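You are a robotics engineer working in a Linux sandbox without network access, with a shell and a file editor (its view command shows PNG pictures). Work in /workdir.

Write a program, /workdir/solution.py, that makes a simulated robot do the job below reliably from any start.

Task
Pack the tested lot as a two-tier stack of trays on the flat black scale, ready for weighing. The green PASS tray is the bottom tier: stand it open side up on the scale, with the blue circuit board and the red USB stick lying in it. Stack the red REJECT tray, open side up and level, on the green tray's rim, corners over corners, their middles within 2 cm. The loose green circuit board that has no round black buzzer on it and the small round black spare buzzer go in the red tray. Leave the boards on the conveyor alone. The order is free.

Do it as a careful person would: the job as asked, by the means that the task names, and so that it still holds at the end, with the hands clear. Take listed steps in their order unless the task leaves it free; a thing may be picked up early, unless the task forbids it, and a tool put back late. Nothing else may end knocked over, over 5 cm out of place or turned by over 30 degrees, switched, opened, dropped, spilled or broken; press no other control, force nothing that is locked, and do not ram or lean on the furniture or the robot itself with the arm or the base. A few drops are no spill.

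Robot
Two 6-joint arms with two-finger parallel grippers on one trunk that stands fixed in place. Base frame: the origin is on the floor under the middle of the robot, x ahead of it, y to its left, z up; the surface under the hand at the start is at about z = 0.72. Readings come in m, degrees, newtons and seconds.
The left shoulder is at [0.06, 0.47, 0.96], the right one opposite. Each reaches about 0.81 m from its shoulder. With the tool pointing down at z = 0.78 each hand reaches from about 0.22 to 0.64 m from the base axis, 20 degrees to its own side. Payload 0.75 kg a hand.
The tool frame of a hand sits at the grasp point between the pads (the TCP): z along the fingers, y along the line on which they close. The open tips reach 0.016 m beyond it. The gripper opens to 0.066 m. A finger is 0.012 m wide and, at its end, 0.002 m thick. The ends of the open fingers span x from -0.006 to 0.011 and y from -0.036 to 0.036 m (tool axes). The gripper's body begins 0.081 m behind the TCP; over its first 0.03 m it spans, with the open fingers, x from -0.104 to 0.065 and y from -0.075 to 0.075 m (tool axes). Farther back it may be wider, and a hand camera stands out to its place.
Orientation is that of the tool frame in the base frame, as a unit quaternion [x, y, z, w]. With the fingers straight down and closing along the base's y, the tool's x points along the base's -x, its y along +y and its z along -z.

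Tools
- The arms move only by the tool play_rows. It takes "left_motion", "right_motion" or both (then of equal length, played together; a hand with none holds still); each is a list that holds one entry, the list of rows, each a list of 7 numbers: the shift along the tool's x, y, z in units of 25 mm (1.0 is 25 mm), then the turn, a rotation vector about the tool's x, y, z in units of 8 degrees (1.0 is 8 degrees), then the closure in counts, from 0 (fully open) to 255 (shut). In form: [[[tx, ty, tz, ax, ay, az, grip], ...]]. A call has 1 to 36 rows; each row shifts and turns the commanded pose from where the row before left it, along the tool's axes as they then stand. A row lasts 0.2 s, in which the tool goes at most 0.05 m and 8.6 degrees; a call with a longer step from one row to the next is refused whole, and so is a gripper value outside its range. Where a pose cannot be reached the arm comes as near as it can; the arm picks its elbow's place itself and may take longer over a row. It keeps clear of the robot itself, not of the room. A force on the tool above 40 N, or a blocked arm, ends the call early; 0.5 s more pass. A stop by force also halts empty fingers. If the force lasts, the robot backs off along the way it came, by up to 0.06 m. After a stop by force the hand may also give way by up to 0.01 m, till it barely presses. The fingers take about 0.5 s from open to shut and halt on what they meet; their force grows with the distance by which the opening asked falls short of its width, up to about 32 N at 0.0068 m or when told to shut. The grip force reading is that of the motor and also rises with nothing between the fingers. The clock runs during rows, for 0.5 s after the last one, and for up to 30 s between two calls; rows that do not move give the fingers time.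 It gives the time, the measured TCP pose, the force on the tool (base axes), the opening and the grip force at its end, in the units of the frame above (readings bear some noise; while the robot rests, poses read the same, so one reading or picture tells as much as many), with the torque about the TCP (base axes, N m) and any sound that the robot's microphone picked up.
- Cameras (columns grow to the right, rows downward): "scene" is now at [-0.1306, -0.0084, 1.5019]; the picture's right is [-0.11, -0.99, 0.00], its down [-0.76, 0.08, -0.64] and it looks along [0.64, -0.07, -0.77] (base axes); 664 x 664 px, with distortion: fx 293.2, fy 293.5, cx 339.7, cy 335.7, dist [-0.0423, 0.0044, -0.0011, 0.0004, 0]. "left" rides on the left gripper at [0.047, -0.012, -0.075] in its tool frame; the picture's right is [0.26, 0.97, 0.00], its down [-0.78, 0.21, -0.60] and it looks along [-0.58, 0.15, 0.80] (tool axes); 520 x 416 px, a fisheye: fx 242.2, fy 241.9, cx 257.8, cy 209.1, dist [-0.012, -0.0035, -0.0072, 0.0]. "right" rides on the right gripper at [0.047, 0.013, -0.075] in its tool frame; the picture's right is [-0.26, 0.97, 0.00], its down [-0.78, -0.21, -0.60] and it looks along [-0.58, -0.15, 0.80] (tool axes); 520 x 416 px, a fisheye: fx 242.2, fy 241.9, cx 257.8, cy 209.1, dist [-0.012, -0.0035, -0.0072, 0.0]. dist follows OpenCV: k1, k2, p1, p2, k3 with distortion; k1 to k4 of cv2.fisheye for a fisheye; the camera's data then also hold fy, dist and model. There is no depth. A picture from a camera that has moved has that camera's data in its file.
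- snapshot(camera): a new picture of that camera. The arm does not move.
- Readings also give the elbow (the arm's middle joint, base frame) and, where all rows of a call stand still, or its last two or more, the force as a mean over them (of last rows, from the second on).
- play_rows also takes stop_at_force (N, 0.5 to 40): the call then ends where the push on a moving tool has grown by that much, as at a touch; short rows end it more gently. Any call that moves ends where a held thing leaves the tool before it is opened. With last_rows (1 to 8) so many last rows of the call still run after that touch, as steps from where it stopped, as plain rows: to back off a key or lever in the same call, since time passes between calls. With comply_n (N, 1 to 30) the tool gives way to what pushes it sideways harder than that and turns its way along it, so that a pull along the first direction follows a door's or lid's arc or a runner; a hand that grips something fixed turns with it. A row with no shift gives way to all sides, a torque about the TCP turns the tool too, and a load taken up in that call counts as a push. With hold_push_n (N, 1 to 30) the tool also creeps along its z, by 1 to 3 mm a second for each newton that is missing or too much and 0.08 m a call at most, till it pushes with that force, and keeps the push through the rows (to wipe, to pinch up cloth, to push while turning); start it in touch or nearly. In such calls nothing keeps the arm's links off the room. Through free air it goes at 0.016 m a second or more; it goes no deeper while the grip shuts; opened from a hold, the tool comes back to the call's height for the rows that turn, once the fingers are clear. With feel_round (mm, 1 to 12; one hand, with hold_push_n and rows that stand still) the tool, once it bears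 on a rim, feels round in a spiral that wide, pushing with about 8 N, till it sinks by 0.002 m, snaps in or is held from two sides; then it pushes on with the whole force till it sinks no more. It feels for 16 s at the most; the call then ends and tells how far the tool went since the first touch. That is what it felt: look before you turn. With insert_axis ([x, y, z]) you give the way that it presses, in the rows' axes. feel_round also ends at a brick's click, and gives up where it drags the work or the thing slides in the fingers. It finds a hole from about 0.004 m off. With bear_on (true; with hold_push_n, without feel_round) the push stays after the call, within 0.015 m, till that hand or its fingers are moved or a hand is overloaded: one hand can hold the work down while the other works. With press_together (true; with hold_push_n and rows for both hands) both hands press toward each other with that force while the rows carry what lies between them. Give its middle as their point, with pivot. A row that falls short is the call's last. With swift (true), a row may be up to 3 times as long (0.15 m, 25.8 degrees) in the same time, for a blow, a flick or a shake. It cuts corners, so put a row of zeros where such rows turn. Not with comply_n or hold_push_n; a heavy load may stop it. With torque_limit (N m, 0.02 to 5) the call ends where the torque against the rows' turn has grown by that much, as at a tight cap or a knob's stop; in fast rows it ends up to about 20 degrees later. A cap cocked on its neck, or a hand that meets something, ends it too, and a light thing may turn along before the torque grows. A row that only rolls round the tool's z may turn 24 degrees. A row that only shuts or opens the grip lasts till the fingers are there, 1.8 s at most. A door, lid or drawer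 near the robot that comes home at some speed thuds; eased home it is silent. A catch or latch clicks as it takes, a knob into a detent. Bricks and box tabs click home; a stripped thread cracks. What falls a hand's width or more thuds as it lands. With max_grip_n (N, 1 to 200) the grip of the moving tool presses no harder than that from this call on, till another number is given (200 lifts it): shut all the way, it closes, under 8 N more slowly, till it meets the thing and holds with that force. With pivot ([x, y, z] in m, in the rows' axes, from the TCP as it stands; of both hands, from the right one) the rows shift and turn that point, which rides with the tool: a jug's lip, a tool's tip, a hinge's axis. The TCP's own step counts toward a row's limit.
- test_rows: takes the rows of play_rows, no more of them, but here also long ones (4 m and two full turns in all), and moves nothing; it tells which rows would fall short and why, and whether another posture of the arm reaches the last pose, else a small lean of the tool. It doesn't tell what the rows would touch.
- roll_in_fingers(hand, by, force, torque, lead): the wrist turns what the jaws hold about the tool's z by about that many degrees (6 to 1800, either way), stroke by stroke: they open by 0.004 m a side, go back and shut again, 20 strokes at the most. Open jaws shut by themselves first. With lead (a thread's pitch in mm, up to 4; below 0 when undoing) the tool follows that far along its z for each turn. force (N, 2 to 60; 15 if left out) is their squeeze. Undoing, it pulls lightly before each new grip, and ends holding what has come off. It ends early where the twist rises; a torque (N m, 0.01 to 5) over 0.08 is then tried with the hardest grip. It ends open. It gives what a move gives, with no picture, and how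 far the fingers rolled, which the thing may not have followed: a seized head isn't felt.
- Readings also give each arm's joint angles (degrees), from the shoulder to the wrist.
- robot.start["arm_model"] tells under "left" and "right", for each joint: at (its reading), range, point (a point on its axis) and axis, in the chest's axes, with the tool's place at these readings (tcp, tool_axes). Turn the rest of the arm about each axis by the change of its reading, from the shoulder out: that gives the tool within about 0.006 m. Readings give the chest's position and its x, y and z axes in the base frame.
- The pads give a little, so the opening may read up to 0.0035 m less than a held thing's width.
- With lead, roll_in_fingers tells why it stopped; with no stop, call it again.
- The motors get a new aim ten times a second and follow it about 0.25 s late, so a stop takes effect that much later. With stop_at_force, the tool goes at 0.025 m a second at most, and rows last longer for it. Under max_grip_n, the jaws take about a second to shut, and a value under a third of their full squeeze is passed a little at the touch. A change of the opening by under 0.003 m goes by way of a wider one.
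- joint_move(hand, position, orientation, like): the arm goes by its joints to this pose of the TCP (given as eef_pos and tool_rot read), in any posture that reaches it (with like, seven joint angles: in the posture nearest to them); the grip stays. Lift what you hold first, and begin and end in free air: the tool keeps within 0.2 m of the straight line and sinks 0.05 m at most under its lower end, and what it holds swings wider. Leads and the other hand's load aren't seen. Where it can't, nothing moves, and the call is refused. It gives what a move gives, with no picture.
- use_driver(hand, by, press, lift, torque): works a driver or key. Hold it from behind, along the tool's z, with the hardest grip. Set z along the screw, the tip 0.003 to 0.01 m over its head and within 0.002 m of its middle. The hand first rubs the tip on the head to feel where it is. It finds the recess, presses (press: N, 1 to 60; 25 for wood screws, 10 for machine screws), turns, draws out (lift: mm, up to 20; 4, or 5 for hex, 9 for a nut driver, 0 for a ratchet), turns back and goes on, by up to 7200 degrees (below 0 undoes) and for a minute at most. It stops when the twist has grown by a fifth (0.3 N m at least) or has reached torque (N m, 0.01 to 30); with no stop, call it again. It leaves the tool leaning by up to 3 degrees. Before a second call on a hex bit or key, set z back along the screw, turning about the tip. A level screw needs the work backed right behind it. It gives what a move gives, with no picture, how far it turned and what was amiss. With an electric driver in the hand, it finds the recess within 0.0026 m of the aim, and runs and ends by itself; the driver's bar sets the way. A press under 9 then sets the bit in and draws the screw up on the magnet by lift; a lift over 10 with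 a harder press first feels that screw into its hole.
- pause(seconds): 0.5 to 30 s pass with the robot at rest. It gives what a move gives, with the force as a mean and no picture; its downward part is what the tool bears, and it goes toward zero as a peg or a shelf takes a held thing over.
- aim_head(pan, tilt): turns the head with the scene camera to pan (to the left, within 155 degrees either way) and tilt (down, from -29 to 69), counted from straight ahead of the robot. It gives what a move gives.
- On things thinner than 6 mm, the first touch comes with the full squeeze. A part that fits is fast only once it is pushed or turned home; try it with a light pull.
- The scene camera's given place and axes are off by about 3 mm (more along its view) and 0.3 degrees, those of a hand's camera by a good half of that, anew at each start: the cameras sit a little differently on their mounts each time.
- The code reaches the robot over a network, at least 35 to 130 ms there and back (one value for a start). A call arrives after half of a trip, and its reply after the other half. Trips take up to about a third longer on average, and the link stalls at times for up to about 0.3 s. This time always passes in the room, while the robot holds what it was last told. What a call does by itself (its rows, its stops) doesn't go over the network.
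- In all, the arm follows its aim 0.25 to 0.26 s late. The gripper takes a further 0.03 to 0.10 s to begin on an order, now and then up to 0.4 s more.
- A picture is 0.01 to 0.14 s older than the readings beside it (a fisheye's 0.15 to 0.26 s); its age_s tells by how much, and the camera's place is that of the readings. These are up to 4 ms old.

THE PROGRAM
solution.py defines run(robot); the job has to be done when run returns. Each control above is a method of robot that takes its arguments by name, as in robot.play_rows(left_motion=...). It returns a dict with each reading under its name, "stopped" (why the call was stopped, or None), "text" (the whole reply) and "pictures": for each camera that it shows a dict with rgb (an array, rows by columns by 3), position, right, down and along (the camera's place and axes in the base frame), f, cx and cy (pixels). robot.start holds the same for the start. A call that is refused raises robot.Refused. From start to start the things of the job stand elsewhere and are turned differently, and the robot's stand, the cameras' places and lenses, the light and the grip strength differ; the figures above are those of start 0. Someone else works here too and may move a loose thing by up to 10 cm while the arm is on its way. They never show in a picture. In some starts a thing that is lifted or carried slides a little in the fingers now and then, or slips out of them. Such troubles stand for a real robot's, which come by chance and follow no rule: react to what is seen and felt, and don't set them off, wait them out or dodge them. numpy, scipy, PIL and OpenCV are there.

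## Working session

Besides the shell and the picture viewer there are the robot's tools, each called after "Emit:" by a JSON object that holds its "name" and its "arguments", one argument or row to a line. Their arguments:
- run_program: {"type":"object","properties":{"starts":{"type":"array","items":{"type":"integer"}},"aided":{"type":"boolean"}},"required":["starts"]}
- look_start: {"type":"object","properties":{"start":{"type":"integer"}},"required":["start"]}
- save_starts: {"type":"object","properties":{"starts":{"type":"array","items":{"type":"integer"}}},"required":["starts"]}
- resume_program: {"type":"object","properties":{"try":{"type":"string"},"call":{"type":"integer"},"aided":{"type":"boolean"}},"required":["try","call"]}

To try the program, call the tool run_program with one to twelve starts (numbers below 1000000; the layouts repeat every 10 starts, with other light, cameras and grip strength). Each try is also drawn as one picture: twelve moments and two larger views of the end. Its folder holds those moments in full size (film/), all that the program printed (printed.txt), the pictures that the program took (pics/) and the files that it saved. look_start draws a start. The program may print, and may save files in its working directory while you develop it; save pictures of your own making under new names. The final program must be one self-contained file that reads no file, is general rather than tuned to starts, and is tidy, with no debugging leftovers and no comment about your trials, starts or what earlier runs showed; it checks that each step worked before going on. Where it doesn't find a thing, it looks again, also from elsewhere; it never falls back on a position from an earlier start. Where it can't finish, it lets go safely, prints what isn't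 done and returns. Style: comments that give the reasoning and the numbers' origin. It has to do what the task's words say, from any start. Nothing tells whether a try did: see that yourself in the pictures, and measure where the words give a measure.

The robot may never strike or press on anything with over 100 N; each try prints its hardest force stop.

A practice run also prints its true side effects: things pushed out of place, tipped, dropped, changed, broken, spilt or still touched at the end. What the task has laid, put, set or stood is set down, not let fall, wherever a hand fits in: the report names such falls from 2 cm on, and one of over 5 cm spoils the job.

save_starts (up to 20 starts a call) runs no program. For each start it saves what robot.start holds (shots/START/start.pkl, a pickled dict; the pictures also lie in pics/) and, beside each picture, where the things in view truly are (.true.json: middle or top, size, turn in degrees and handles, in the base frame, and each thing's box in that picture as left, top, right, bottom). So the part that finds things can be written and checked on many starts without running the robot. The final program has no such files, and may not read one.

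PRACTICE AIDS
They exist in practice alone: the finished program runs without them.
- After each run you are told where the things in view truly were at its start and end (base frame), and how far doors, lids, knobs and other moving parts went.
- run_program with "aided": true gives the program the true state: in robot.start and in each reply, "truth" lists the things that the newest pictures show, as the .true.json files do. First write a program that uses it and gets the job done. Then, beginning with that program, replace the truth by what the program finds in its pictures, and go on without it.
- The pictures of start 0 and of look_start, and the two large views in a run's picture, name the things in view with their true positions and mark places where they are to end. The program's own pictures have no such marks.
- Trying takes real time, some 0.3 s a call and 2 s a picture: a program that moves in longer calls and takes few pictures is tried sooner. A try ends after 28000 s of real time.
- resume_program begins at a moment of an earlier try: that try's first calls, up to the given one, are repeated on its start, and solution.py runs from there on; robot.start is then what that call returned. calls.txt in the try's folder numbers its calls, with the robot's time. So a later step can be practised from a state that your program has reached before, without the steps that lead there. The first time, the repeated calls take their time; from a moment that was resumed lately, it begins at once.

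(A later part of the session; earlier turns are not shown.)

```bash
cd /workdir && cat src/p3_vision.py src/p4_arm.py
```

```text
# ---------------------------------------------------------------- pictures

def finger_solids(gap, margin):
    wedge = [(-7, 0, 18), (8, 0, 18), (-7, 3, 18), (8, 3, 18), (21, 5, -39), (21, 23, -39),
             (-28, 7, -58), (-28, 28, -58)]
    base = box((-22, 6, -85), (27, 30, -40))
    return [Solid((np.array(part) * MM + (0, gap / 2, 0)) * (1, side, 1), margin)
            for part in (wedge, base) for side in (-1, 1)]


def white_balance(picture):
    pixels = picture["rgb"].reshape(-1, 3).astype(float)
    level = pixels.mean(1)
    grey = (level > 70) & (level < 235) & (np.ptp(pixels, axis=1) < 0.2 * level)
    return 160 / np.median(pixels[grey], axis=0) if grey.sum() > 1000 else np.ones(3)


class View:
    """One picture with its lens, its place and what stands in its way."""

    def __init__(self, picture, gain=None, place=None):
        self.lens = picture
        axes = np.column_stack([picture[k] for k in ("right", "down", "along")])
        self.place = pose(picture["position"], orthonormal(axes)) if place is None else place
        self.blockers = []
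        self.rgb = picture["rgb"].astype(np.float32)
        if gain is not None:
            self.rgb *= np.float32(gain)
        self.maps = {}

    def within(self, T):
        """The same view, with places counted in the frame T."""
        view, back = copy.copy(self), inv(T)
        view.place, view.blockers = back @ self.place, [(back @ place, solid) for place, solid in self.blockers]
        return view

    def project(self, points):
        x, y, z = np.moveaxis(apply(inv(self.place), points), -1, 0)
        lens, k = self.lens, self.lens["dist"]
        r = np.hypot(x, y) + 1e-12
        angle = np.arctan2(r, z)
        if lens["model"] == "fisheye":
            a2 = np.minimum(angle, 1.3) ** 2
            s = angle * (1 + a2 * (k[0] + a2 * (k[1] + a2 * (k[2] + a2 * k[3])))) / r
            u, v = x * s, y * s
        else:
            s = np.tan(np.minimum(angle, 1.1)) / r
            a, b = x * s, y * s
            r2 = a * a + b * b
            s = 1 + r2 * (k[0] + r2 * (k[1] + r2 * k[4]))
            u = a * s + 2 * k[2] * a * b + k[3] * (r2 + 2 * a * a)
            v = b * s + k[2] * (r2 + 2 * b * b) + 2 * k[3] * a * b
        return np.stack([lens["f"] * u + lens["cx"], lens["fy"] * v + lens["cy"]], -1)

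    def shows(self, points):
        uv = self.project(points)
        h, w = self.rgb.shape[:2]
        ok = (uv > 3).all(-1) & (uv < (w - 4, h - 4)).all(-1)
        if self.lens["model"] == "fisheye":
            ok &= np.linalg.norm(uv - (self.lens["cx"], self.lens["cy"]), axis=-1) < 0.48 * w
        for place, solid in self.blockers:
            back = inv(place)
            ok[ok] = ~solid.hides(apply(back, self.place[:3, 3]), apply(back, points[ok]))
        return ok

    def map(self, colour):
        if colour not in self.maps:
            r, g, b = np.moveaxis(self.rgb, -1, 0)
            if colour == "red":
                tint = r - np.maximum(g, b)
            elif colour == "green":
                tint = np.minimum(g - r, 1.3 * (g - b))
            elif colour == "blue":
                tint = b - (r + g) / 2
            else:
                tint = -50 * np.log(self.rgb.max(-1) + 0.7 * np.ptp(self.rgb, axis=-1) + 10)
            self.maps[colour] = tint
        return self.maps[colour]

    def likeness(self, colour, points, seen):
        """How surely, from 0 to 1, a grid of points shows a colour."""
        (low, high), uv = SURELY[colour], self.project(points)
        tint, weight = self.sample(self.map(colour), uv), 1
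        if colour == "dark" and seen.any():
            tint -= np.percentile(tint[seen], 35)
            weight = np.clip((60 - self.sample(self.map("red"), uv)) / 35, 0, 1)
        return np.clip((tint - low) / (high - low), 0, 1) * weight

    @staticmethod
    def sample(image, uv):
        uv = uv.astype(np.float32)
        return cv2.remap(image, uv[..., 0], uv[..., 1], cv2.INTER_LINEAR, borderMode=cv2.BORDER_REPLICATE)


COARSE_TURNS, FINE_TURNS = np.arange(0, 180, 15) * DEG, np.array([0, -5, 5, -10, 10, -15, 15]) * DEG
SURELY = {"red": (12, 40), "green": (6, 22), "blue": (8, 30), "dark": (-15, 65)}


def search(view, thing, middle, span, base, cell, yaws):
    """The likeliest places (score, pose) of a thing that stands level at the height base."""
    z, eye = base + thing.outline_z.mean(), view.place[:3, 3]
    yaws = yaws[:1] if isinstance(thing, Buzzer) else yaws
    ring = max(thing.ring, 2.2 * np.linalg.norm(np.r_[middle, z] - eye) / view.lens["f"])
    stencils = [thing.stencil(yaw, eye - np.r_[middle, base], cell, ring) for yaw in yaws]
    n = len(stencils[0][0]) // 2
    xs, ys = (m + cell * np.arange(-k - n, k + n + 1) for m, k in zip(middle, np.ceil(span / cell)))
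    grid = np.stack(np.meshgrid(xs, ys, [z], indexing="ij"), -1)[:, :, 0]
    valid = np.float32(view.shows(grid))
    image = view.likeness(thing.colour, grid, valid > 0) * valid
    shape = [fft.next_fast_len(k, True) for k in valid.shape]
    spectra = fft.rfft2(np.stack([valid, image, image ** 2]), shape)

    def means(mask, layers):
        product = spectra[:layers] * fft.rfft2(mask / mask.sum(), shape).conj()
        return fft.irfft2(product, shape)[:, :len(xs) - 2 * n, :len(ys) - 2 * n]

    scores = []
    for inside, outside in stencils:
        (shown, colour), (free, around, square) = means(inside, 2), means(outside, 3)
        around, square = around / np.maximum(free, 0.05), square / np.maximum(free, 0.05)
        spread = np.sqrt(np.maximum(square - around ** 2, 0))
        scores.append((colour / np.maximum(shown, 0.6) - around - thing.fussy * spread) * np.minimum(free / thing.bare, 1))
    best, centres, places = np.max(scores, axis=0), grid[n:-n, n:-n, :2], []
    for _ in range(3):
        at = np.unravel_index(best.argmax(), best.shape)
        places.append((best[at], flat(*centres[at], base, yaws[np.argmax([s[at] for s in scores])])))
        best[np.linalg.norm(centres - centres[at], axis=-1) < thing.size[0]] = -1
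    return places


def search_near(view, thing, T, span, yaws=FINE_TURNS):
    """The likeliest place (score, pose) within span of T, in the plane of T."""
    score, step = search(view.within(T), thing, np.zeros(2), np.full(2, span), 0, thing.cell, yaws)[0]
    return score, T @ step


def find_edges(view, thing, T, reach):
    """Search across each visible outline point for the place where the thing's colour ends."""
    eye = apply(inv(T), view.place[:3, 3])
    points, normals = thing.outline(eye)
    seen = view.shows(apply(T, points))
    for part in thing.parts:
        seen &= ~part.hides(eye, points)
    points, normals = points[seen], normals[seen]
    tangents = np.cross((0, 0, 1), normals)
    if len(points) < 4:
        return None
    uv, ahead, out = (view.project(apply(T, points + d * MM)) for d in (0, tangents, normals))
    along = (ahead - uv) / np.linalg.norm(ahead - uv, axis=1, keepdims=True)
    across = along[:, ::-1] * (1, -1)
    across *= np.sign(((out - uv) * across).sum(1, keepdims=True))
    steps = np.arange(-reach - 3, reach + 3.1, 0.5)
    line = uv[:, None] + across[:, None] * steps[:, None]
    profile = np.mean([view.sample(view.map(thing.colour), line + along[:, None] * s)
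                       for s in (-1.5, -0.5, 0.5, 1.5)], axis=0)
    taps = np.arange(-6, 7)
    kernel = -taps * np.exp(-taps ** 2 / 8.0)
    fall = cv2.filter2D(profile, -1, np.float32(kernel / kernel[:6].sum())[None])[:, 5:-5]
    steps = steps[5:-5]
    peak = (fall[:, 1:-1] >= fall[:, :-2]) & (fall[:, 1:-1] >= fall[:, 2:])
    best = 1 + np.argmax(peak * fall[:, 1:-1] * (1 - 0.5 * (steps[1:-1] / reach) ** 2), axis=1)
    rows = np.arange(len(points))
    a, b, c = fall[rows, best - 1], fall[rows, best], fall[rows, best + 1]
    offset = steps[best] + 0.25 * np.clip((a - c) / np.minimum(a - 2 * b + c, -1e-6), -1, 1)
    weight = np.clip((b - 4) / 8, 0, 1) * peak[rows, best - 1]
    return points, across, uv + across * offset[:, None], weight


class Fit:
    def __init__(self, T=None, good=(), spread=None):
        self.pose, self.spread = T, spread
        self.shown, self.count = len(good), int(np.sum(good))
        self.share = self.count / max(self.shown, 1)


def fit_outline(view, thing, guess, sigma):
    """Pose at which the thing's outline lies on the colour edges (robust Gauss-Newton)."""
    T, prior = guess, np.diag(1 / np.square(sigma))
    pixels = thing.slack * view.lens["f"] / np.linalg.norm(guess[:3, 3] - view.place[:3, 3])
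    for reach in np.geomspace(max(pixels, 2.5), 2.5, 5):
        edges = find_edges(view, thing, T, reach)
        if edges is None:
            return Fit()
        points, across, found, weight = edges

        def misfit(U):
            return ((view.project(apply(U, points)) - found) * across).sum(1)

        for scale in np.geomspace(reach / 2, max(reach / 6, 0.5), 4):
            r = misfit(T)
            J = np.column_stack([(misfit(plus(T, d)) - r) / 1e-5 for d in np.eye(6) * 1e-5])
            w = weight / (1 + (r / scale) ** 2) ** 2 / (2 * scale) ** 2
            H = J.T @ (J * w[:, None]) + prior
            T = plus(T, -np.linalg.solve(H, J.T @ (w * r) + prior @ minus(T, guess)))
    good = (np.abs(misfit(T)) < 1.2) & (weight > 0.3)
    fit = Fit(T, good, np.sqrt(np.diag(np.linalg.inv(H))))
    fit.debug = (points, found, good, misfit(T))
    return fit


LOOSE_SIGMA = np.array([10 * MM, 10 * MM, 12 * MM, 10 * DEG, 10 * DEG, 8 * DEG])


def propped(view, thing, T):
    """Poses that look much like the level pose T, of a thing that leans with one side on another."""
    sight = view.place[:3, 3] - T[:3, 3]
    for tilt, axis in itertools.product(np.array([12, -12, 28, -28]) * DEG, np.eye(3)[:2]):
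        U = T @ pose(R=turn(*axis * tilt))
        yield pose(sight / sight[2] * (T[2, 3] - apply(U, thing.corners)[:, 2].min())) @ U


def find(view, thing, middle, span, base, sigma):
    """Fits of the thing within span of middle, the likeliest first."""
    known = [] if thing.seat is None else [thing.pose if thing.aslant else levelled(thing.pose, base)]
    peaks = search(view, thing, np.array(middle), np.array(span), base, 2 * thing.cell, COARSE_TURNS)
    guesses = known + [T @ flat(0, 0, 0, yaw) for score, T in peaks if score > 0.03 for yaw in (0, np.pi / 2)]
    if thing.aslant:
        sigma, guesses = LOOSE_SIGMA, guesses[:3] + [U for T in guesses[1:3] for U in propped(view, thing, T)]
    fits = []
    for guess in guesses:
        score, near = search_near(view, thing, guess, 10 * thing.cell)
        fit = max((fit_outline(view, thing, T, sigma) for T in (near, guess)), key=lambda fit: fit.count * fit.share)
        if thing.aslant and fit.share > thing.least:
            score = search_near(view, thing, fit.pose, 0, [0])[0]
        fit.score = score * thing.trust(fit.share)
        if fit.score > thing.faint and fit.share > thing.least:
            fits.append(fit)
    return sorted(fits, key=lambda fit: -fit.score * (1 + 0.5 * any(apart(fit.pose, K) < 25 * MM for K in known)))


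# ---------------------------------------------------------------- arms

JOINTS = [0, 1, 3, 4, 5, 6]


class Trouble(Exception):
    pass


class Chain:
    """An arm's kinematics, from robot.start["arm_model"]."""

    def __init__(self, model, chest):
        self.zero = np.array(model["at"])[JOINTS] * DEG
        self.low, self.high = np.array(model["range"])[JOINTS].T * DEG + [[5 * DEG], [-5 * DEG]]
        self.high[2], self.low[4] = 161 * DEG, 10 * DEG
        self.points = apply(chest, np.array(model["point"])[JOINTS])
        axes = np.array(model["axis"])[JOINTS] @ chest[:3, :3].T
        self.axes = axes / np.linalg.norm(axes, axis=1, keepdims=True)
        self.tool = chest @ pose(model["tcp"], orthonormal(np.transpose(model["tool_axes"])))
        self.shoulder = self.points[1]
        self.wrist = apply(inv(self.tool), self.points[4])

    def forward(self, q):
        """Tool pose, Jacobian and a point on each joint's axis."""
        R, p, axes, points = np.eye(3), np.zeros(3), np.empty((6, 3)), np.empty((6, 3))
        for i, angle in enumerate(q - self.zero):
            axes[i], points[i] = R @ self.axes[i], R @ self.points[i] + p
            R = R @ turn(*self.axes[i] * angle)
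            p = points[i] - R @ self.points[i]
        T = pose(p, R) @ self.tool
        return T, np.vstack([np.cross(axes, T[:3, 3] - points).T, axes.T]), points

    def solve(self, goal, q):
        for _ in range(30):
            T, J, _ = self.forward(q)
            e = minus(goal, T)
            if np.abs(e).max() < 2e-5:
                break
            step = np.linalg.solve(J.T @ J + 1e-6 * np.eye(6), J.T @ e)
            q = q + step * min(1, 0.4 / np.abs(step).max())
        return q, np.abs(e).max() < 2e-5

    def arm_vector(self, T):
        return apply(T, self.wrist) - self.shoulder

    def angles(self, T, near=None):
        """Joint angles for a pose (elbow up, wrist bent down), or None where it is out of reach."""
        v = self.arm_vector(T)
        if np.linalg.norm(v) > 0.603:
            return None
        q = near
        if near is None:
            q = np.r_[np.arctan2(v[1], v[0]) * self.axes[0, 2], np.array([20, 95, 0, 65, 0]) * DEG]
            seed, J, _ = self.forward(q)
            q[5] = minus(T, seed)[3:] @ J[3:, 5]
        q, solved = self.solve(T, q)
        if near is None:
            q[5] = wrap(q[5])
        return q if solved and (q > self.low).all() and (q < self.high).all() else None

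    def follow(self, path, q):
        angles = []
        for T in path:
            q = self.angles(T, q)
            if q is None:
                return None
            angles.append(q)
        return angles

    def strain(self, T, q):
        """How near a pose lies to the ends of the arm's reach; 1 is worth avoiding."""
        over = [(np.linalg.norm(self.arm_vector(T)) - 0.570) / 0.008, (q[2] - 145 * DEG) / (6 * DEG),
                (30 * DEG - q[4]) / (8 * DEG), (abs(q[5]) - 140 * DEG) / (10 * DEG)]
        return np.sum(np.maximum(over, 0) ** 2)


def eased(length):
    """Fractions of a way that is length steps long; they start and end gently."""
    n = int(np.ceil(1.3 * length + 1e-9))
    s = np.arange(1, n + 1) / n
    return s - 0.3 * np.sin(2 * np.pi * s) / (2 * np.pi)


def line(A, B, step, long_way=False):
    """Poses from A to B. The turn about the vertical is kept apart from the rest, so that what
    is held level stays level."""
    D = B[:3, :3] @ A[:3, :3].T
    yaw = np.arctan2(D[1, 0] - D[0, 1], D[0, 0] + D[1, 1])
    rest = Rotation.from_matrix(turn(z=-yaw) @ D).as_rotvec()
    if long_way:
        yaw -= np.copysign(2 * np.pi, yaw)
    shift = B[:3, 3] - A[:3, 3]
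    length = max(np.linalg.norm(shift), np.hypot(yaw, np.linalg.norm(rest)) * 0.22) / step
    return [pose(A[:3, 3] + shift * k, turn(z=yaw * k) @ turn(*rest * k) @ A[:3, :3]) for k in eased(length)]


def hand_balls(gap):
    """Balls (x, y, z, radius in the tool frame) that fill the fingers, the body and the camera."""
    half = gap / 2 / MM
    finger = [(x, half + r, z, r) for z, r, xs in [(14, 2, (-4, 6)), (5, 3, (-5, 7)), (-5, 4.5, (-6, 8)),
                                                   (-16, 6.5, (-7, 8)), (-30, 10, (-8, 9)), (-50, 15, (-12, 12))]
              for x in xs]
    body = [(x, y, -96, 15) for x in (-89, -55, -20, 15, 50) for y in (-60, -20, 20, 60)]
    rest = [(47, 0, -80, 22), (0, 0, -150, 45), (0, 0, -200, 45)]
    return np.array(finger + [(x, -y, z, r) for x, y, z, r in finger] + body + rest) * MM


class Arm:
    def __init__(self, robot, side):
        start = robot.start
        self.robot, self.side = robot, side
        chest = pose(start["chest position"], np.transpose(start["chest axes"]))
        self.chain = Chain(start["arm_model"][side], chest)
        self.note(start)
        self.mount = inv(self.read) @ View(start["pictures"][side]).place
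        self.lens, self.gain = start["pictures"][side], white_balance(start["pictures"][side])
        self.grip = 0
        self.way, self.trim = np.ones(6), np.zeros((2, 6))
        self.shift, self.twist = np.zeros(3), np.eye(3)
        self.command = None

    def note(self, reply):
        side = self.side
        self.read = pose(reply[side + "_eef_pos"], Rotation.from_quat(reply[side + "_tool_rot"]).as_matrix())
        self.joints = [float(angle) for angle in reply[side + "_joint angles"]]
        self.q = self.chain.solve(self.read, np.array(self.joints)[JOINTS] * DEG)[0]
        self.gap = reply[side + "_finger_gap"]

    @property
    def hand(self):
        """Where the hand truly is, as far as its camera has told."""
        return pose(self.read[:3, 3] + self.shift, self.twist @ self.read[:3, :3])

    def as_read(self, T):
        return pose(T[:3, 3] - self.shift, self.twist.T @ T[:3, :3])

    def correct(self, seen, known):
        """Take the hand to be where it must be for a thing seen at one pose to stand at the other."""
        hand = known @ inv(seen) @ self.hand
        self.shift, self.twist = hand[:3, 3] - self.read[:3, 3], hand[:3, :3] @ self.read[:3, :3].T

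    def angles(self, T):
        return self.chain.angles(self.as_read(T))

    def within_reach(self, T):
        """T, drawn in towards the shoulder as far as the arm's length asks."""
        v = self.chain.arm_vector(self.as_read(T))
        share = np.sqrt(max(0.585 ** 2 - v[2] ** 2, 0)) / np.linalg.norm(v[:2])
        return pose(v * (1, 1, 0) * min(share - 1, 0)) @ T

    def balls(self, T, q, gap):
        """Hand and forearm as balls in the base frame."""
        local = hand_balls(gap)
        elbow, wrist = self.chain.forward(q)[2][[2, 4]]
        forearm = [np.r_[wrist + (elbow - wrist) * k, 35 * MM] for k in (0.2, 0.4, 0.6, 0.8)]
        return np.vstack([np.column_stack([apply(T, local[:, :3]), local[:, 3]]), forearm])

    def view(self):
        picture = self.robot.snapshot(camera=self.side)["pictures"][self.side]
        view = View(picture, self.gain)
        self.read = view.place @ inv(self.mount)
        self.q = self.chain.solve(self.read, self.q)[0]
        view.place = self.hand @ self.mount
        view.blockers = [(self.hand, solid) for solid in finger_solids(self.gap, 3 * MM)]
        return view

    def lag(self, q, way):
        """How far the joints come to rest from their command, by weight and by friction."""
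        reach = np.linalg.norm(self.chain.arm_vector(self.chain.forward(q)[0])[:2])
        weight = np.array([0, 4.0 * reach - 0.46, 0.28, 0, 0.1, 0])
        friction = np.array([0.15, 1.85 * reach + 0.35, 0.28, 0.2, 0.1, 0.15])
        return (weight - way * friction) * DEG + ((1 + way) * self.trim[0] + (1 - way) * self.trim[1]) / 2

    def resync(self):
        """Make the commanded pose known again: joint_move is the one call that sets it outright."""
        goal = raised(self.read, 20 * MM)
        try:
            self.note(self.robot.joint_move(hand=self.side, position=goal[:3, 3].tolist(), like=self.joints,
                                            orientation=Rotation.from_matrix(goal[:3, :3]).as_quat().tolist()))
        except self.robot.Refused:
            goal = self.chain.forward(self.q - self.lag(self.q, self.way))[0]
        self.command = goal

    def play(self, commands, still=0):
        if self.command is None:
            self.resync()
        rows = []
        for T in commands:
            local = inv(self.command) @ T
            rv = Rotation.from_matrix(local[:3, :3]).as_rotvec()
            n = int(np.ceil(max(np.linalg.norm(local[:3, 3]) / 0.048, np.linalg.norm(rv) / (8.3 * DEG), 1e-6)))
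            for i in range(n):
                rows.append([*turn(*rv * -i / n) @ local[:3, 3] / n / 0.025, *rv / n / (8 * DEG), self.grip])
            self.command = T
        rows += [[0] * 6 + [self.grip]] * still
        for i in range(0, len(rows), 36):
            try:
                reply = self.robot.play_rows(**{self.side + "_motion": [np.array(rows[i:i + 36], float).tolist()]})
            except self.robot.Refused as refusal:
                self.command = None
                raise Trouble("a move was refused: %s" % refusal)
            self.note(reply)
            if reply["stopped"]:
                self.command = None
                raise Trouble(reply["stopped"])

    def run(self, angles, free=True):
        """Go through these joint angles. In free air, what is left over trims the next command."""
        commands, before = [], self.q
        for q in angles:
            self.way = np.where(np.abs(q - before) > 0.02 * DEG, np.sign(q - before), self.way)
            if not free:
                self.way[1] = 1
            commands.append(self.chain.forward(q - self.lag(q, self.way))[0])
            before = q
        self.play(commands, still=2)
        if free:
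            if np.abs(self.q - angles[-1]).max() > 4 * DEG:
                self.command = None
                raise Trouble("the %s arm did not get where it was sent" % self.side)
            self.trim += np.outer([1, 1], self.q - angles[-1]) * np.where([self.way > 0, self.way < 0], 1, 0.3)
            self.trim = np.clip(self.trim, -1.2 * DEG, 1.2 * DEG)

    def trace(self, path, free=True):
        angles = self.chain.follow([self.as_read(T) for T in path], self.q)
        if angles is None:
            raise Trouble("the %s arm cannot reach far enough" % self.side)
        self.run(angles, free)

    def move(self, goal, step=20 * MM, free=True):
        self.trace(line(self.hand, goal, step), free)

    def swing(self, goal):
        """Joint angles of a move by the joints, which cannot leave the arm's reach on its way."""
        q = self.angles(goal)
        if q is None:
            raise Trouble("the %s arm cannot reach far enough" % self.side)
        length = max(np.linalg.norm(goal[:3, 3] - self.hand[:3, 3]) / (33 * MM), np.abs(q - self.q).max() / (6 * DEG))
        return [self.q + (q - self.q) * k for k in eased(length)]

    def touch_down(self, goal, start, step=2.5 * MM, wobbly=False):
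        """Lower the hand to start over goal, and on in steps till it is held up; then stop pushing.
        Tells how far over goal that was."""
        self.move(raised(goal, start), 12 * MM)
        height, over = min(start, self.hand[2, 3] - goal[2, 3]), []
        while height > -20 * MM:
            height -= step
            self.move(raised(goal, height), free=False)
            over.append(self.hand[2, 3] - goal[2, 3])
            if len(over) > 2 and over[-3] - over[-1] < 0.8 * step or wobbly and over[-1] < 1 * MM:
                self.play([self.chain.forward(self.q - self.lag(self.q, np.array([0, -0.15, 0, 0, 0, 0])))[0]], still=1)
                return over[-1]
        raise Trouble("the %s hand met nothing where it should" % self.side)

    def open(self, gap=FULL_GAP):
        self.grip = int(np.clip(255 * (1 - gap / FULL_GAP), 0, 255))
        self.play([], still=2)
```

```bash
cd /workdir && cat src/p5_bench.py src/p6_plan.py
```

```text
# ---------------------------------------------------------------- what stands where

FIXTURES = [((-0.2, -0.7, 0.0), (0.18, 0.7, 0.855)),
            ((0.22, -0.62, 0.0), (0.75, -0.51, 1.11)),
            ((0.63, -0.62, 0.0), (0.75, -0.51, 1.40)),
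            ((0.65, -0.55, 0.0), (0.72, 0.27, 0.815)),
            ((0.70, -0.55, 0.0), (1.00, 0.90, 0.93)),
            ((0.52, 0.225, 0.0), (0.75, 0.80, 0.80))]
BENCH_MIDDLE, BENCH_SPAN = (0.45, 0.04), (0.22, 0.53)
SCENE_SIGMA = np.array([10 * MM, 10 * MM, 0.1 * MM, 0.1 * DEG, 0.1 * DEG, 5 * DEG])
HAND_SIGMA = np.array([10 * MM, 10 * MM, 6 * MM, 3 * DEG, 3 * DEG, 5 * DEG])


class Bench:
    def __init__(self):
        self.scale = Scale("scale", "dark", (220, 170, 18))
        self.green = Tray("green tray", "green", (160, 120, 35))
        self.red = Tray("red tray", "red", (160, 120, 35))
        self.blue = Board("blue board", "blue", (94, 62, 12), (3.5, 5))
        self.board = Board("green board", "green", (94, 62, 12), (3.5, 5))
        self.stick = Stick("USB stick", "red", (43.5, 18, 9), (2.5, 6.5))
        self.buzzer = Buzzer("buzzer", "dark", (12.6, 12.6, 10))
        self.things = [self.scale, self.green, self.red, self.blue, self.board, self.stick, self.buzzer]
        self.homes = {self.buzzer: self.red, self.green: self.scale, self.stick: self.green,
                      self.blue: self.green, self.red: self.green, self.board: self.red}
        self.waits_for = {self.stick: [self.green], self.blue: [self.green], self.board: [self.red],
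                          self.red: [self.green, self.stick, self.blue]}
        self.misses = []

    def todo(self):
        return [thing for thing, home in self.homes.items() if thing.holder is not home]

    def ready(self, thing):
        return not self.homes[thing].astray and not set(self.waits_for.get(thing, ())) & set(self.todo())

    def others(self, thing):
        """The known things but this one and what it holds."""
        return [t for t in self.things if t.seat is not None and (thing is None or thing not in (t, t.holder))]

    def room(self, thing):
        """What the hand that takes a thing must keep clear of."""
        return Room(t for t in self.others(None) if t is not thing)

    def spots(self, thing):
        """Where a thing may go, in its home's frame."""
        home = self.homes[thing]
        if thing is self.green:
            far = np.sign(home.pose[0, 0])
            return [flat(far * 12 * MM, 0, home.size[2], yaw) for yaw in (np.pi / 2, -np.pi / 2)]
        if thing is self.red:
            return [flat(0, 0, home.size[2], yaw) for yaw in (0, np.pi)]
        mate = next(t for t, h in self.homes.items() if h is home and t is not thing and not isinstance(t, Tray))
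        end = np.sign(mate.seat[0, 3]) if mate.holder is home else 0
        if isinstance(thing, Board):
            xs = (-23 * MM, 23 * MM)
            if end:
                near = (end * apply(mate.seat, mate.rim[0])[:, 0]).min()
                xs = [-end * np.clip(thing.size[0] / 2 + 9 * MM - near, 0, 23 * MM)]
            return [flat(x, 0, WALL, yaw) for x in xs for yaw in (0, np.pi)]
        end = -end or -np.sign(home.pose[1, 0])
        if thing is self.stick:
            return [flat(end * 44 * MM, y * MM, WALL, yaw) for y in (0, -12, 12) for yaw in (np.pi / 2, -np.pi / 2)]
        return [flat(end * 50 * MM, y * MM, WALL, yaw) for y in (-27, 27) for yaw in np.arange(0, 360, 30) * DEG]

    def masked(self, view, thing):
        """The view, without what other things hide or could pass off as this one."""
        masked = copy.copy(view)
        masked.blockers = list(view.blockers)
        if isinstance(thing, (Stick, Buzzer)):
            masked.blockers.append((np.eye(4), Solid(box(*FIXTURES[-1]), 15 * MM)))
        for other in self.others(thing):
            if self.things.index(other) > self.things.index(thing) and not isinstance(other, Tray):
                continue
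            if other.colour == thing.colour or not isinstance(other, (Tray, Scale)):
                if not (thing.holder is self.red and other.pose[2, 3] < self.red.pose[2, 3] - 10 * MM):
                    masked.blockers.append((other.pose, Solid(other.corners, 4 * MM)))
            elif isinstance(other, Tray) and not (thing.aslant or other is thing.holder or thing is self.red):
                masked.blockers += [(other.pose, Solid(box(*wall), 1 * MM)) for wall in other.blocks()]
        return masked

    def floor(self, thing, eye, point):
        """What the line of sight from eye through point comes down on, and its height."""
        for holder in (self.red, self.green, self.scale):
            if holder.seat is None or self.things.index(holder) >= self.things.index(thing):
                continue
            inside = isinstance(holder, Tray) and not isinstance(thing, Tray)
            z = holder.pose[2, 3] + (WALL if inside else holder.size[2])
            middle = z + thing.outline_z.mean()
            if holder.covers(eye + (point - eye) * (middle - eye[2]) / (point[2] - eye[2]), 0 if inside else -20 * MM):
                return z
        return TABLE

    def floors(self, thing, point):
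        """The heights at which a thing may have come to lie near a point; a large one also on a rim."""
        near = point + np.array(list(itertools.product((-0.09, 0, 0.09), (-0.09, 0, 0.09), [0])))
        rims = {tray.pose[2, 3] + tray.size[2] for tray in self.others(thing)
                if thing.aslant and isinstance(tray, Tray) and tray.covers(point, 0.06)}
        return rims | {self.floor(thing, p + (0, 0, 1), p) for p in near}

    def spot(self, view, thing, middle, span, base, sigma):
        """The best fit of a thing in a view, on whatever it stands; None if there is none."""
        view = self.masked(view, thing)
        for fit in find(view, thing, middle, span, base, sigma):
            point = apply(fit.pose, (0, 0, thing.outline_z.mean()))
            z = self.floor(thing, view.place[:3, 3], point)
            if abs(z - base) > 10 * MM and not thing.aslant:
                fit = (find(view, thing, point[:2], (0.06, 0.06), z, sigma) + [fit])[0]
            if sigma is HAND_SIGMA or sum(t is thing and apart(T, fit.pose) < 15 * MM for t, T in self.misses) < 2:
                return fit
        return None

    def refit(self, view, thing, guess, sigma=HAND_SIGMA):
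        """The thing's pose close to a guess, from a view that may show only a part of it."""
        view = self.masked(view, thing)
        fit = fit_outline(view, thing, guess if isinstance(thing, Tray) else search_near(view, thing, guess, 10 * MM)[1], sigma)
        if fit.shown < min(0.25 * len(thing.rim[0]), 15):
            return guess
        if fit.share < 0.8 and isinstance(thing, Tray) and sigma is HAND_SIGMA:
            others = [fit_outline(view, thing, search_near(view, thing, raised(guess, dz), 15 * MM)[1], sigma)
                      for dz in (0, -10 * MM, -20 * MM)]
            fit = max([fit] + [other for other in others if other.share > fit.share + 0.1], key=lambda fit: fit.count)
        return fit.pose if fit.share > (0.6 if isinstance(thing, Tray) else 0.45) else None

    def stands(self, view):
        """Whether the scene camera shows both trays of the stack where they were left."""
        T = self.refit(view, self.red, self.red.pose, SCENE_SIGMA)
        if T is None:
            return False
        view = copy.copy(view)
        view.blockers = view.blockers + [(T, Solid(self.red.corners))]
        under = search_near(view, self.green, self.green.pose, 40 * MM, [0])[1]
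        self.dbg = minus(T, self.red.pose)[:2], minus(under, T)[:2]
        return apart(T, self.red.pose) < 10 * MM and apart(T, under) < 16 * MM

    def survey(self, view):
        """Find the trays, the scale and all that is not yet packed in the scene camera's view."""
        view.blockers = [(pose((0.05, 0.05 * (low[1] > 0), 0)), Solid(box(low, high))) for low, high in FIXTURES[3:]]
        scale, green, red = self.things[:3]
        if red.holder is green and not self.stands(view):
            red.lose()
        for thing in self.things:
            large = isinstance(thing, (Scale, Tray))
            covered = red.holder is green or red.astray or thing is scale and green.astray
            if thing.astray or (covered if large else thing.holder is not None):
                continue
            fit = self.spot(view, thing, BENCH_MIDDLE, BENCH_SPAN, TABLE, SCENE_SIGMA)
            if fit is not None:
                thing.put(thing.turned_like(levelled(fit.pose), thing.pose), thing.holder)
            elif thing.seat is not None and not large:
                thing.lose()
        if scale.seat is not None and green.seat is not None and not green.astray:
            off = minus(green.pose, scale.pose @ self.spots(green)[0])
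            square = np.linalg.norm(off[:3]) < 12 * MM and abs(wrap(off[5], np.pi)) < 8 * DEG
            green.put(green.pose, scale if square else None)

    def sight(self, view, thing, middle):
        """The best fit of a thing round a point in a hand's view; None if there is none."""
        bases = self.floors(thing, middle) if thing.astray or thing.seat is None else [middle[2]]
        fits = [self.spot(view, thing, middle[:2], (0.13, 0.13), base, HAND_SIGMA) for base in bases]
        return max(filter(None, fits), key=lambda fit: fit.score, default=None)

    def see(self, arm, thing, view=None):
        """Look for a thing round where it should be. Tells whether it is there."""
        view, before = view or arm.view(), thing.pose
        fit = self.sight(view, thing, before[:3, 3])
        if fit is None:
            return False
        T = thing.turned_like(fit.pose, before)
        level = tilt_of(T) < (4 if thing.aslant else 9) * DEG
        sure = fit.share > 0.85 and fit.spread[3:5].max() < 1.4 * DEG
        if isinstance(thing, Tray) and level and sure and not thing.astray:
            known = levelled(T, self.floor(thing, view.place[:3, 3], apply(T, (0, 0, thing.outline_z.mean()))))
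            if apart(T, before) < 25 * MM and abs(minus(T, before)[5]) < 9 * DEG:
                known = levelled(before, known[2, 3])
            arm.correct(T, known)
            view.place, T = arm.hand @ arm.mount, known
        elif level:
            T = levelled(T)
        thing.put(T, thing.holder)
        if thing.astray and isinstance(thing, Board):
            thing.note_side(view)
        return True

    def lies_in(self, arm, view, thing):
        """Whether the view shows the thing down in its tray; it is noted either way."""
        home, packed = self.homes[thing], thing.holder is not None
        thing.put(thing.pose, home)
        if self.see(arm, thing, view):
            corners = apply(thing.seat, thing.corners)
            inside = (np.abs(corners) < home.size * (0.5, 0.5, 1) + (4 * MM, 4 * MM, 0)).all()
        else:
            inside = packed and self.masked(view, thing).shows(apply(thing.pose, thing.corners)).mean() < 0.6
        if inside:
            thing.seat, thing.astray = levelled(thing.seat, WALL), False
        else:
            thing.lose()
        return inside


# ---------------------------------------------------------------- planning

class Room:
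    """Boxes to keep clear of."""

    def __init__(self, things, solid=False):
        boxes = [(np.eye(4), low, high) for low, high in np.array(FIXTURES)]
        for thing in things:
            boxes += [(inv(thing.pose), *b) for b in (Thing.blocks(thing) if solid else thing.blocks())]
        self.back, self.low, self.high = (np.array(column) for column in zip(*boxes))

    def clearance(self, balls):
        local = np.einsum("bij,pj->pbi", self.back[:, :3, :3], balls[:, :3]) + self.back[:, :3, 3]
        out = np.maximum(self.low - local, local - self.high)
        distance = np.linalg.norm(np.maximum(out, 0), axis=-1) + np.minimum(out.max(-1), 0)
        return (distance.min(1) - balls[:, 3]).min()


class Plan:
    """Which arm takes a thing, by which grip (the hand in the thing's frame), and to which spot."""

    def __init__(self, arm, thing, grip, opening, home, spot):
        self.arm, self.thing, self.grip, self.opening, self.home, self.spot = arm, thing, grip, opening, home, spot

    @property
    def target(self):
        return self.home.pose @ self.spot

    @property
    def held(self):
        return self.arm.hand @ inv(self.grip)


def awkwardness(arm, T, gap, room, lift):
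    q, over = arm.angles(T), raised(T, lift)
    high = None if q is None else arm.chain.angles(arm.as_read(over), q)
    if high is None:
        return np.inf, None
    balls = arm.balls(T, q, gap)
    fingers, body = balls[balls[:, 3] <= 10 * MM], balls[balls[:, 3] > 10 * MM]
    clear = min(room.clearance(balls), room.clearance(arm.balls(over, high, FULL_GAP)),
                (body[:, 2] - body[:, 3]).min() - TABLE - 10 * MM)
    if clear < -10 * MM or room.clearance(fingers) < -2 * MM:
        return np.inf, None
    strain = max(arm.chain.strain(arm.as_read(T), q), arm.chain.strain(arm.as_read(over), high))
    return strain + (max(15 * MM - clear, 0) / (5 * MM)) ** 2, q


def make_plan(bench, arms, thing, failed=()):
    """The arm, the grip and the spot that keep farthest from limits and obstacles at both ends."""
    home, room, picks, plans = bench.homes[thing], bench.room(thing), [], []
    for arm, grip, opening in itertools.product(arms, thing.grips(), thing.openings):
        cost, q = awkwardness(arm, thing.pose @ grip, opening, room, 90 * MM)
        if q is not None:
            cost += 3 * sum(old is not None and old.arm is arm and old.thing is thing and
                            np.linalg.norm(minus(old.grip, grip)[3:]) < 40 * DEG for old in failed)
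            cost += (np.arccos(-grip[2, 2]) / (14 * DEG)) ** 2 + (thing.openings[0] - opening) / (2 * MM)
            picks.append((cost + abs(grip[2, 1]) / (3 * DEG), arm, grip, opening, q))
    for cost, arm, grip, opening, q in sorted(picks, key=lambda pick: pick[0]):
        if len(plans) > 5 and cost > sorted(p[0] for p in plans)[5]:
            break
        for spot in bench.spots(thing):
            final = home.pose @ spot @ grip
            extra, end = awkwardness(arm, final, thing.thickness[1] + 4 * MM, room, 70 * MM)
            if thing is bench.red:
                extra += (78 * MM - (final - home.pose)[1, 3] * np.sign(arm.chain.shoulder[1])) / (15 * MM)
            if end is not None:
                roll = 0.4 * abs(end[5] - q[5]) + 0.1 * abs(q[5])
                plans.append((cost + extra + roll, Plan(arm, thing, grip, opening, home, spot), q))
    for cost, plan, q in sorted(plans, key=lambda p: p[0]):
        if way(bench, plan, thing.pose, plan.target, q):
            plan.cost = cost
            return plan
    return None


def way(bench, plan, start, end, q):
    """Hand poses that carry a thing from start to over end, as low as what lies between allows."""
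    arm, thing, grip = plan.arm, plan.thing, plan.grip
    room = Room(bench.others(thing), solid=True)
    under = np.column_stack([thing.rim[0], np.zeros(len(thing.rim[0]))])
    shape = np.vstack([under, [np.r_[apply(grip, b[:3]), b[3]] for b in hand_balls(thing.thickness[1])[:-2]]])
    for long_way in (False, True):
        path = [levelled(start, TABLE)] + line(levelled(start, TABLE), levelled(end, TABLE), 22 * MM, long_way)
        lifts = np.full(len(path), 38 * MM)
        for i, T in enumerate(path):
            while lifts[i] < 0.12 and room.clearance(
                    np.column_stack([apply(raised(T, lifts[i]), shape[:, :3]), shape[:, 3]])) < 20 * MM:
                lifts[i] += 4 * MM
        lifts[0] = max(lifts[0], start[2, 3] - TABLE)
        ahead = np.abs(np.subtract.outer(*[np.arange(len(path))] * 2))
        lifts = (lifts - 18 * MM * np.maximum(ahead - 1, 0)).max(1)
        path = [raised(T, lift) @ grip for T, lift in zip(path, lifts)]
        path = line(start @ grip, path[0], 12 * MM) + path[1:]
        if arm.chain.follow([arm.as_read(T) for T in path], q) is not None:
            return path
    return None


def vantage(bench, arm, eyes, aim, targets, like=None, beside=None):
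    """A hand pose with the camera at one of eyes that shows most of the target points."""
    room, best = Room(bench.others(None), solid=True), (np.inf, None)
    for eye, spin, nod in itertools.product(eyes, np.arange(0, 360, 20) * DEG, np.array([10, 20, 30]) * DEG):
        along = (aim - eye) / np.linalg.norm(aim - eye)
        right = np.cross(along, (np.cos(spin), np.sin(spin), 0))
        right /= np.linalg.norm(right)
        camera = pose(eye, np.column_stack([right, np.cross(along, right), along]) @ turn(x=-nod))
        T = camera @ inv(arm.mount)
        q = arm.angles(T)
        if q is None:
            continue
        view, balls = View(arm.lens, place=camera), arm.balls(T, q, FULL_GAP)
        view.blockers = [(T, solid) for solid in finger_solids(FULL_GAP, 5 * MM)]
        clear = min(room.clearance(balls) - 30 * MM, np.inf if beside is None else between(balls, beside))
        cost = (30 * (1 - view.shows(targets).mean()) + arm.chain.strain(arm.as_read(T), q)
                + (max(40 * MM - clear, 0) / (10 * MM)) ** 2 + 0.3 * abs(q[5]))
        cost += np.linalg.norm(eye - eyes[0]) / (10 * MM)
        if like is not None:
            cost += np.linalg.norm(minus(T, like)[3:]) / (30 * DEG)
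        if clear > 0 and cost < best[0]:
            best = cost, T
    if best[1] is None:
        raise Trouble("the %s hand cannot get a view" % arm.side)
    return best[1]
```

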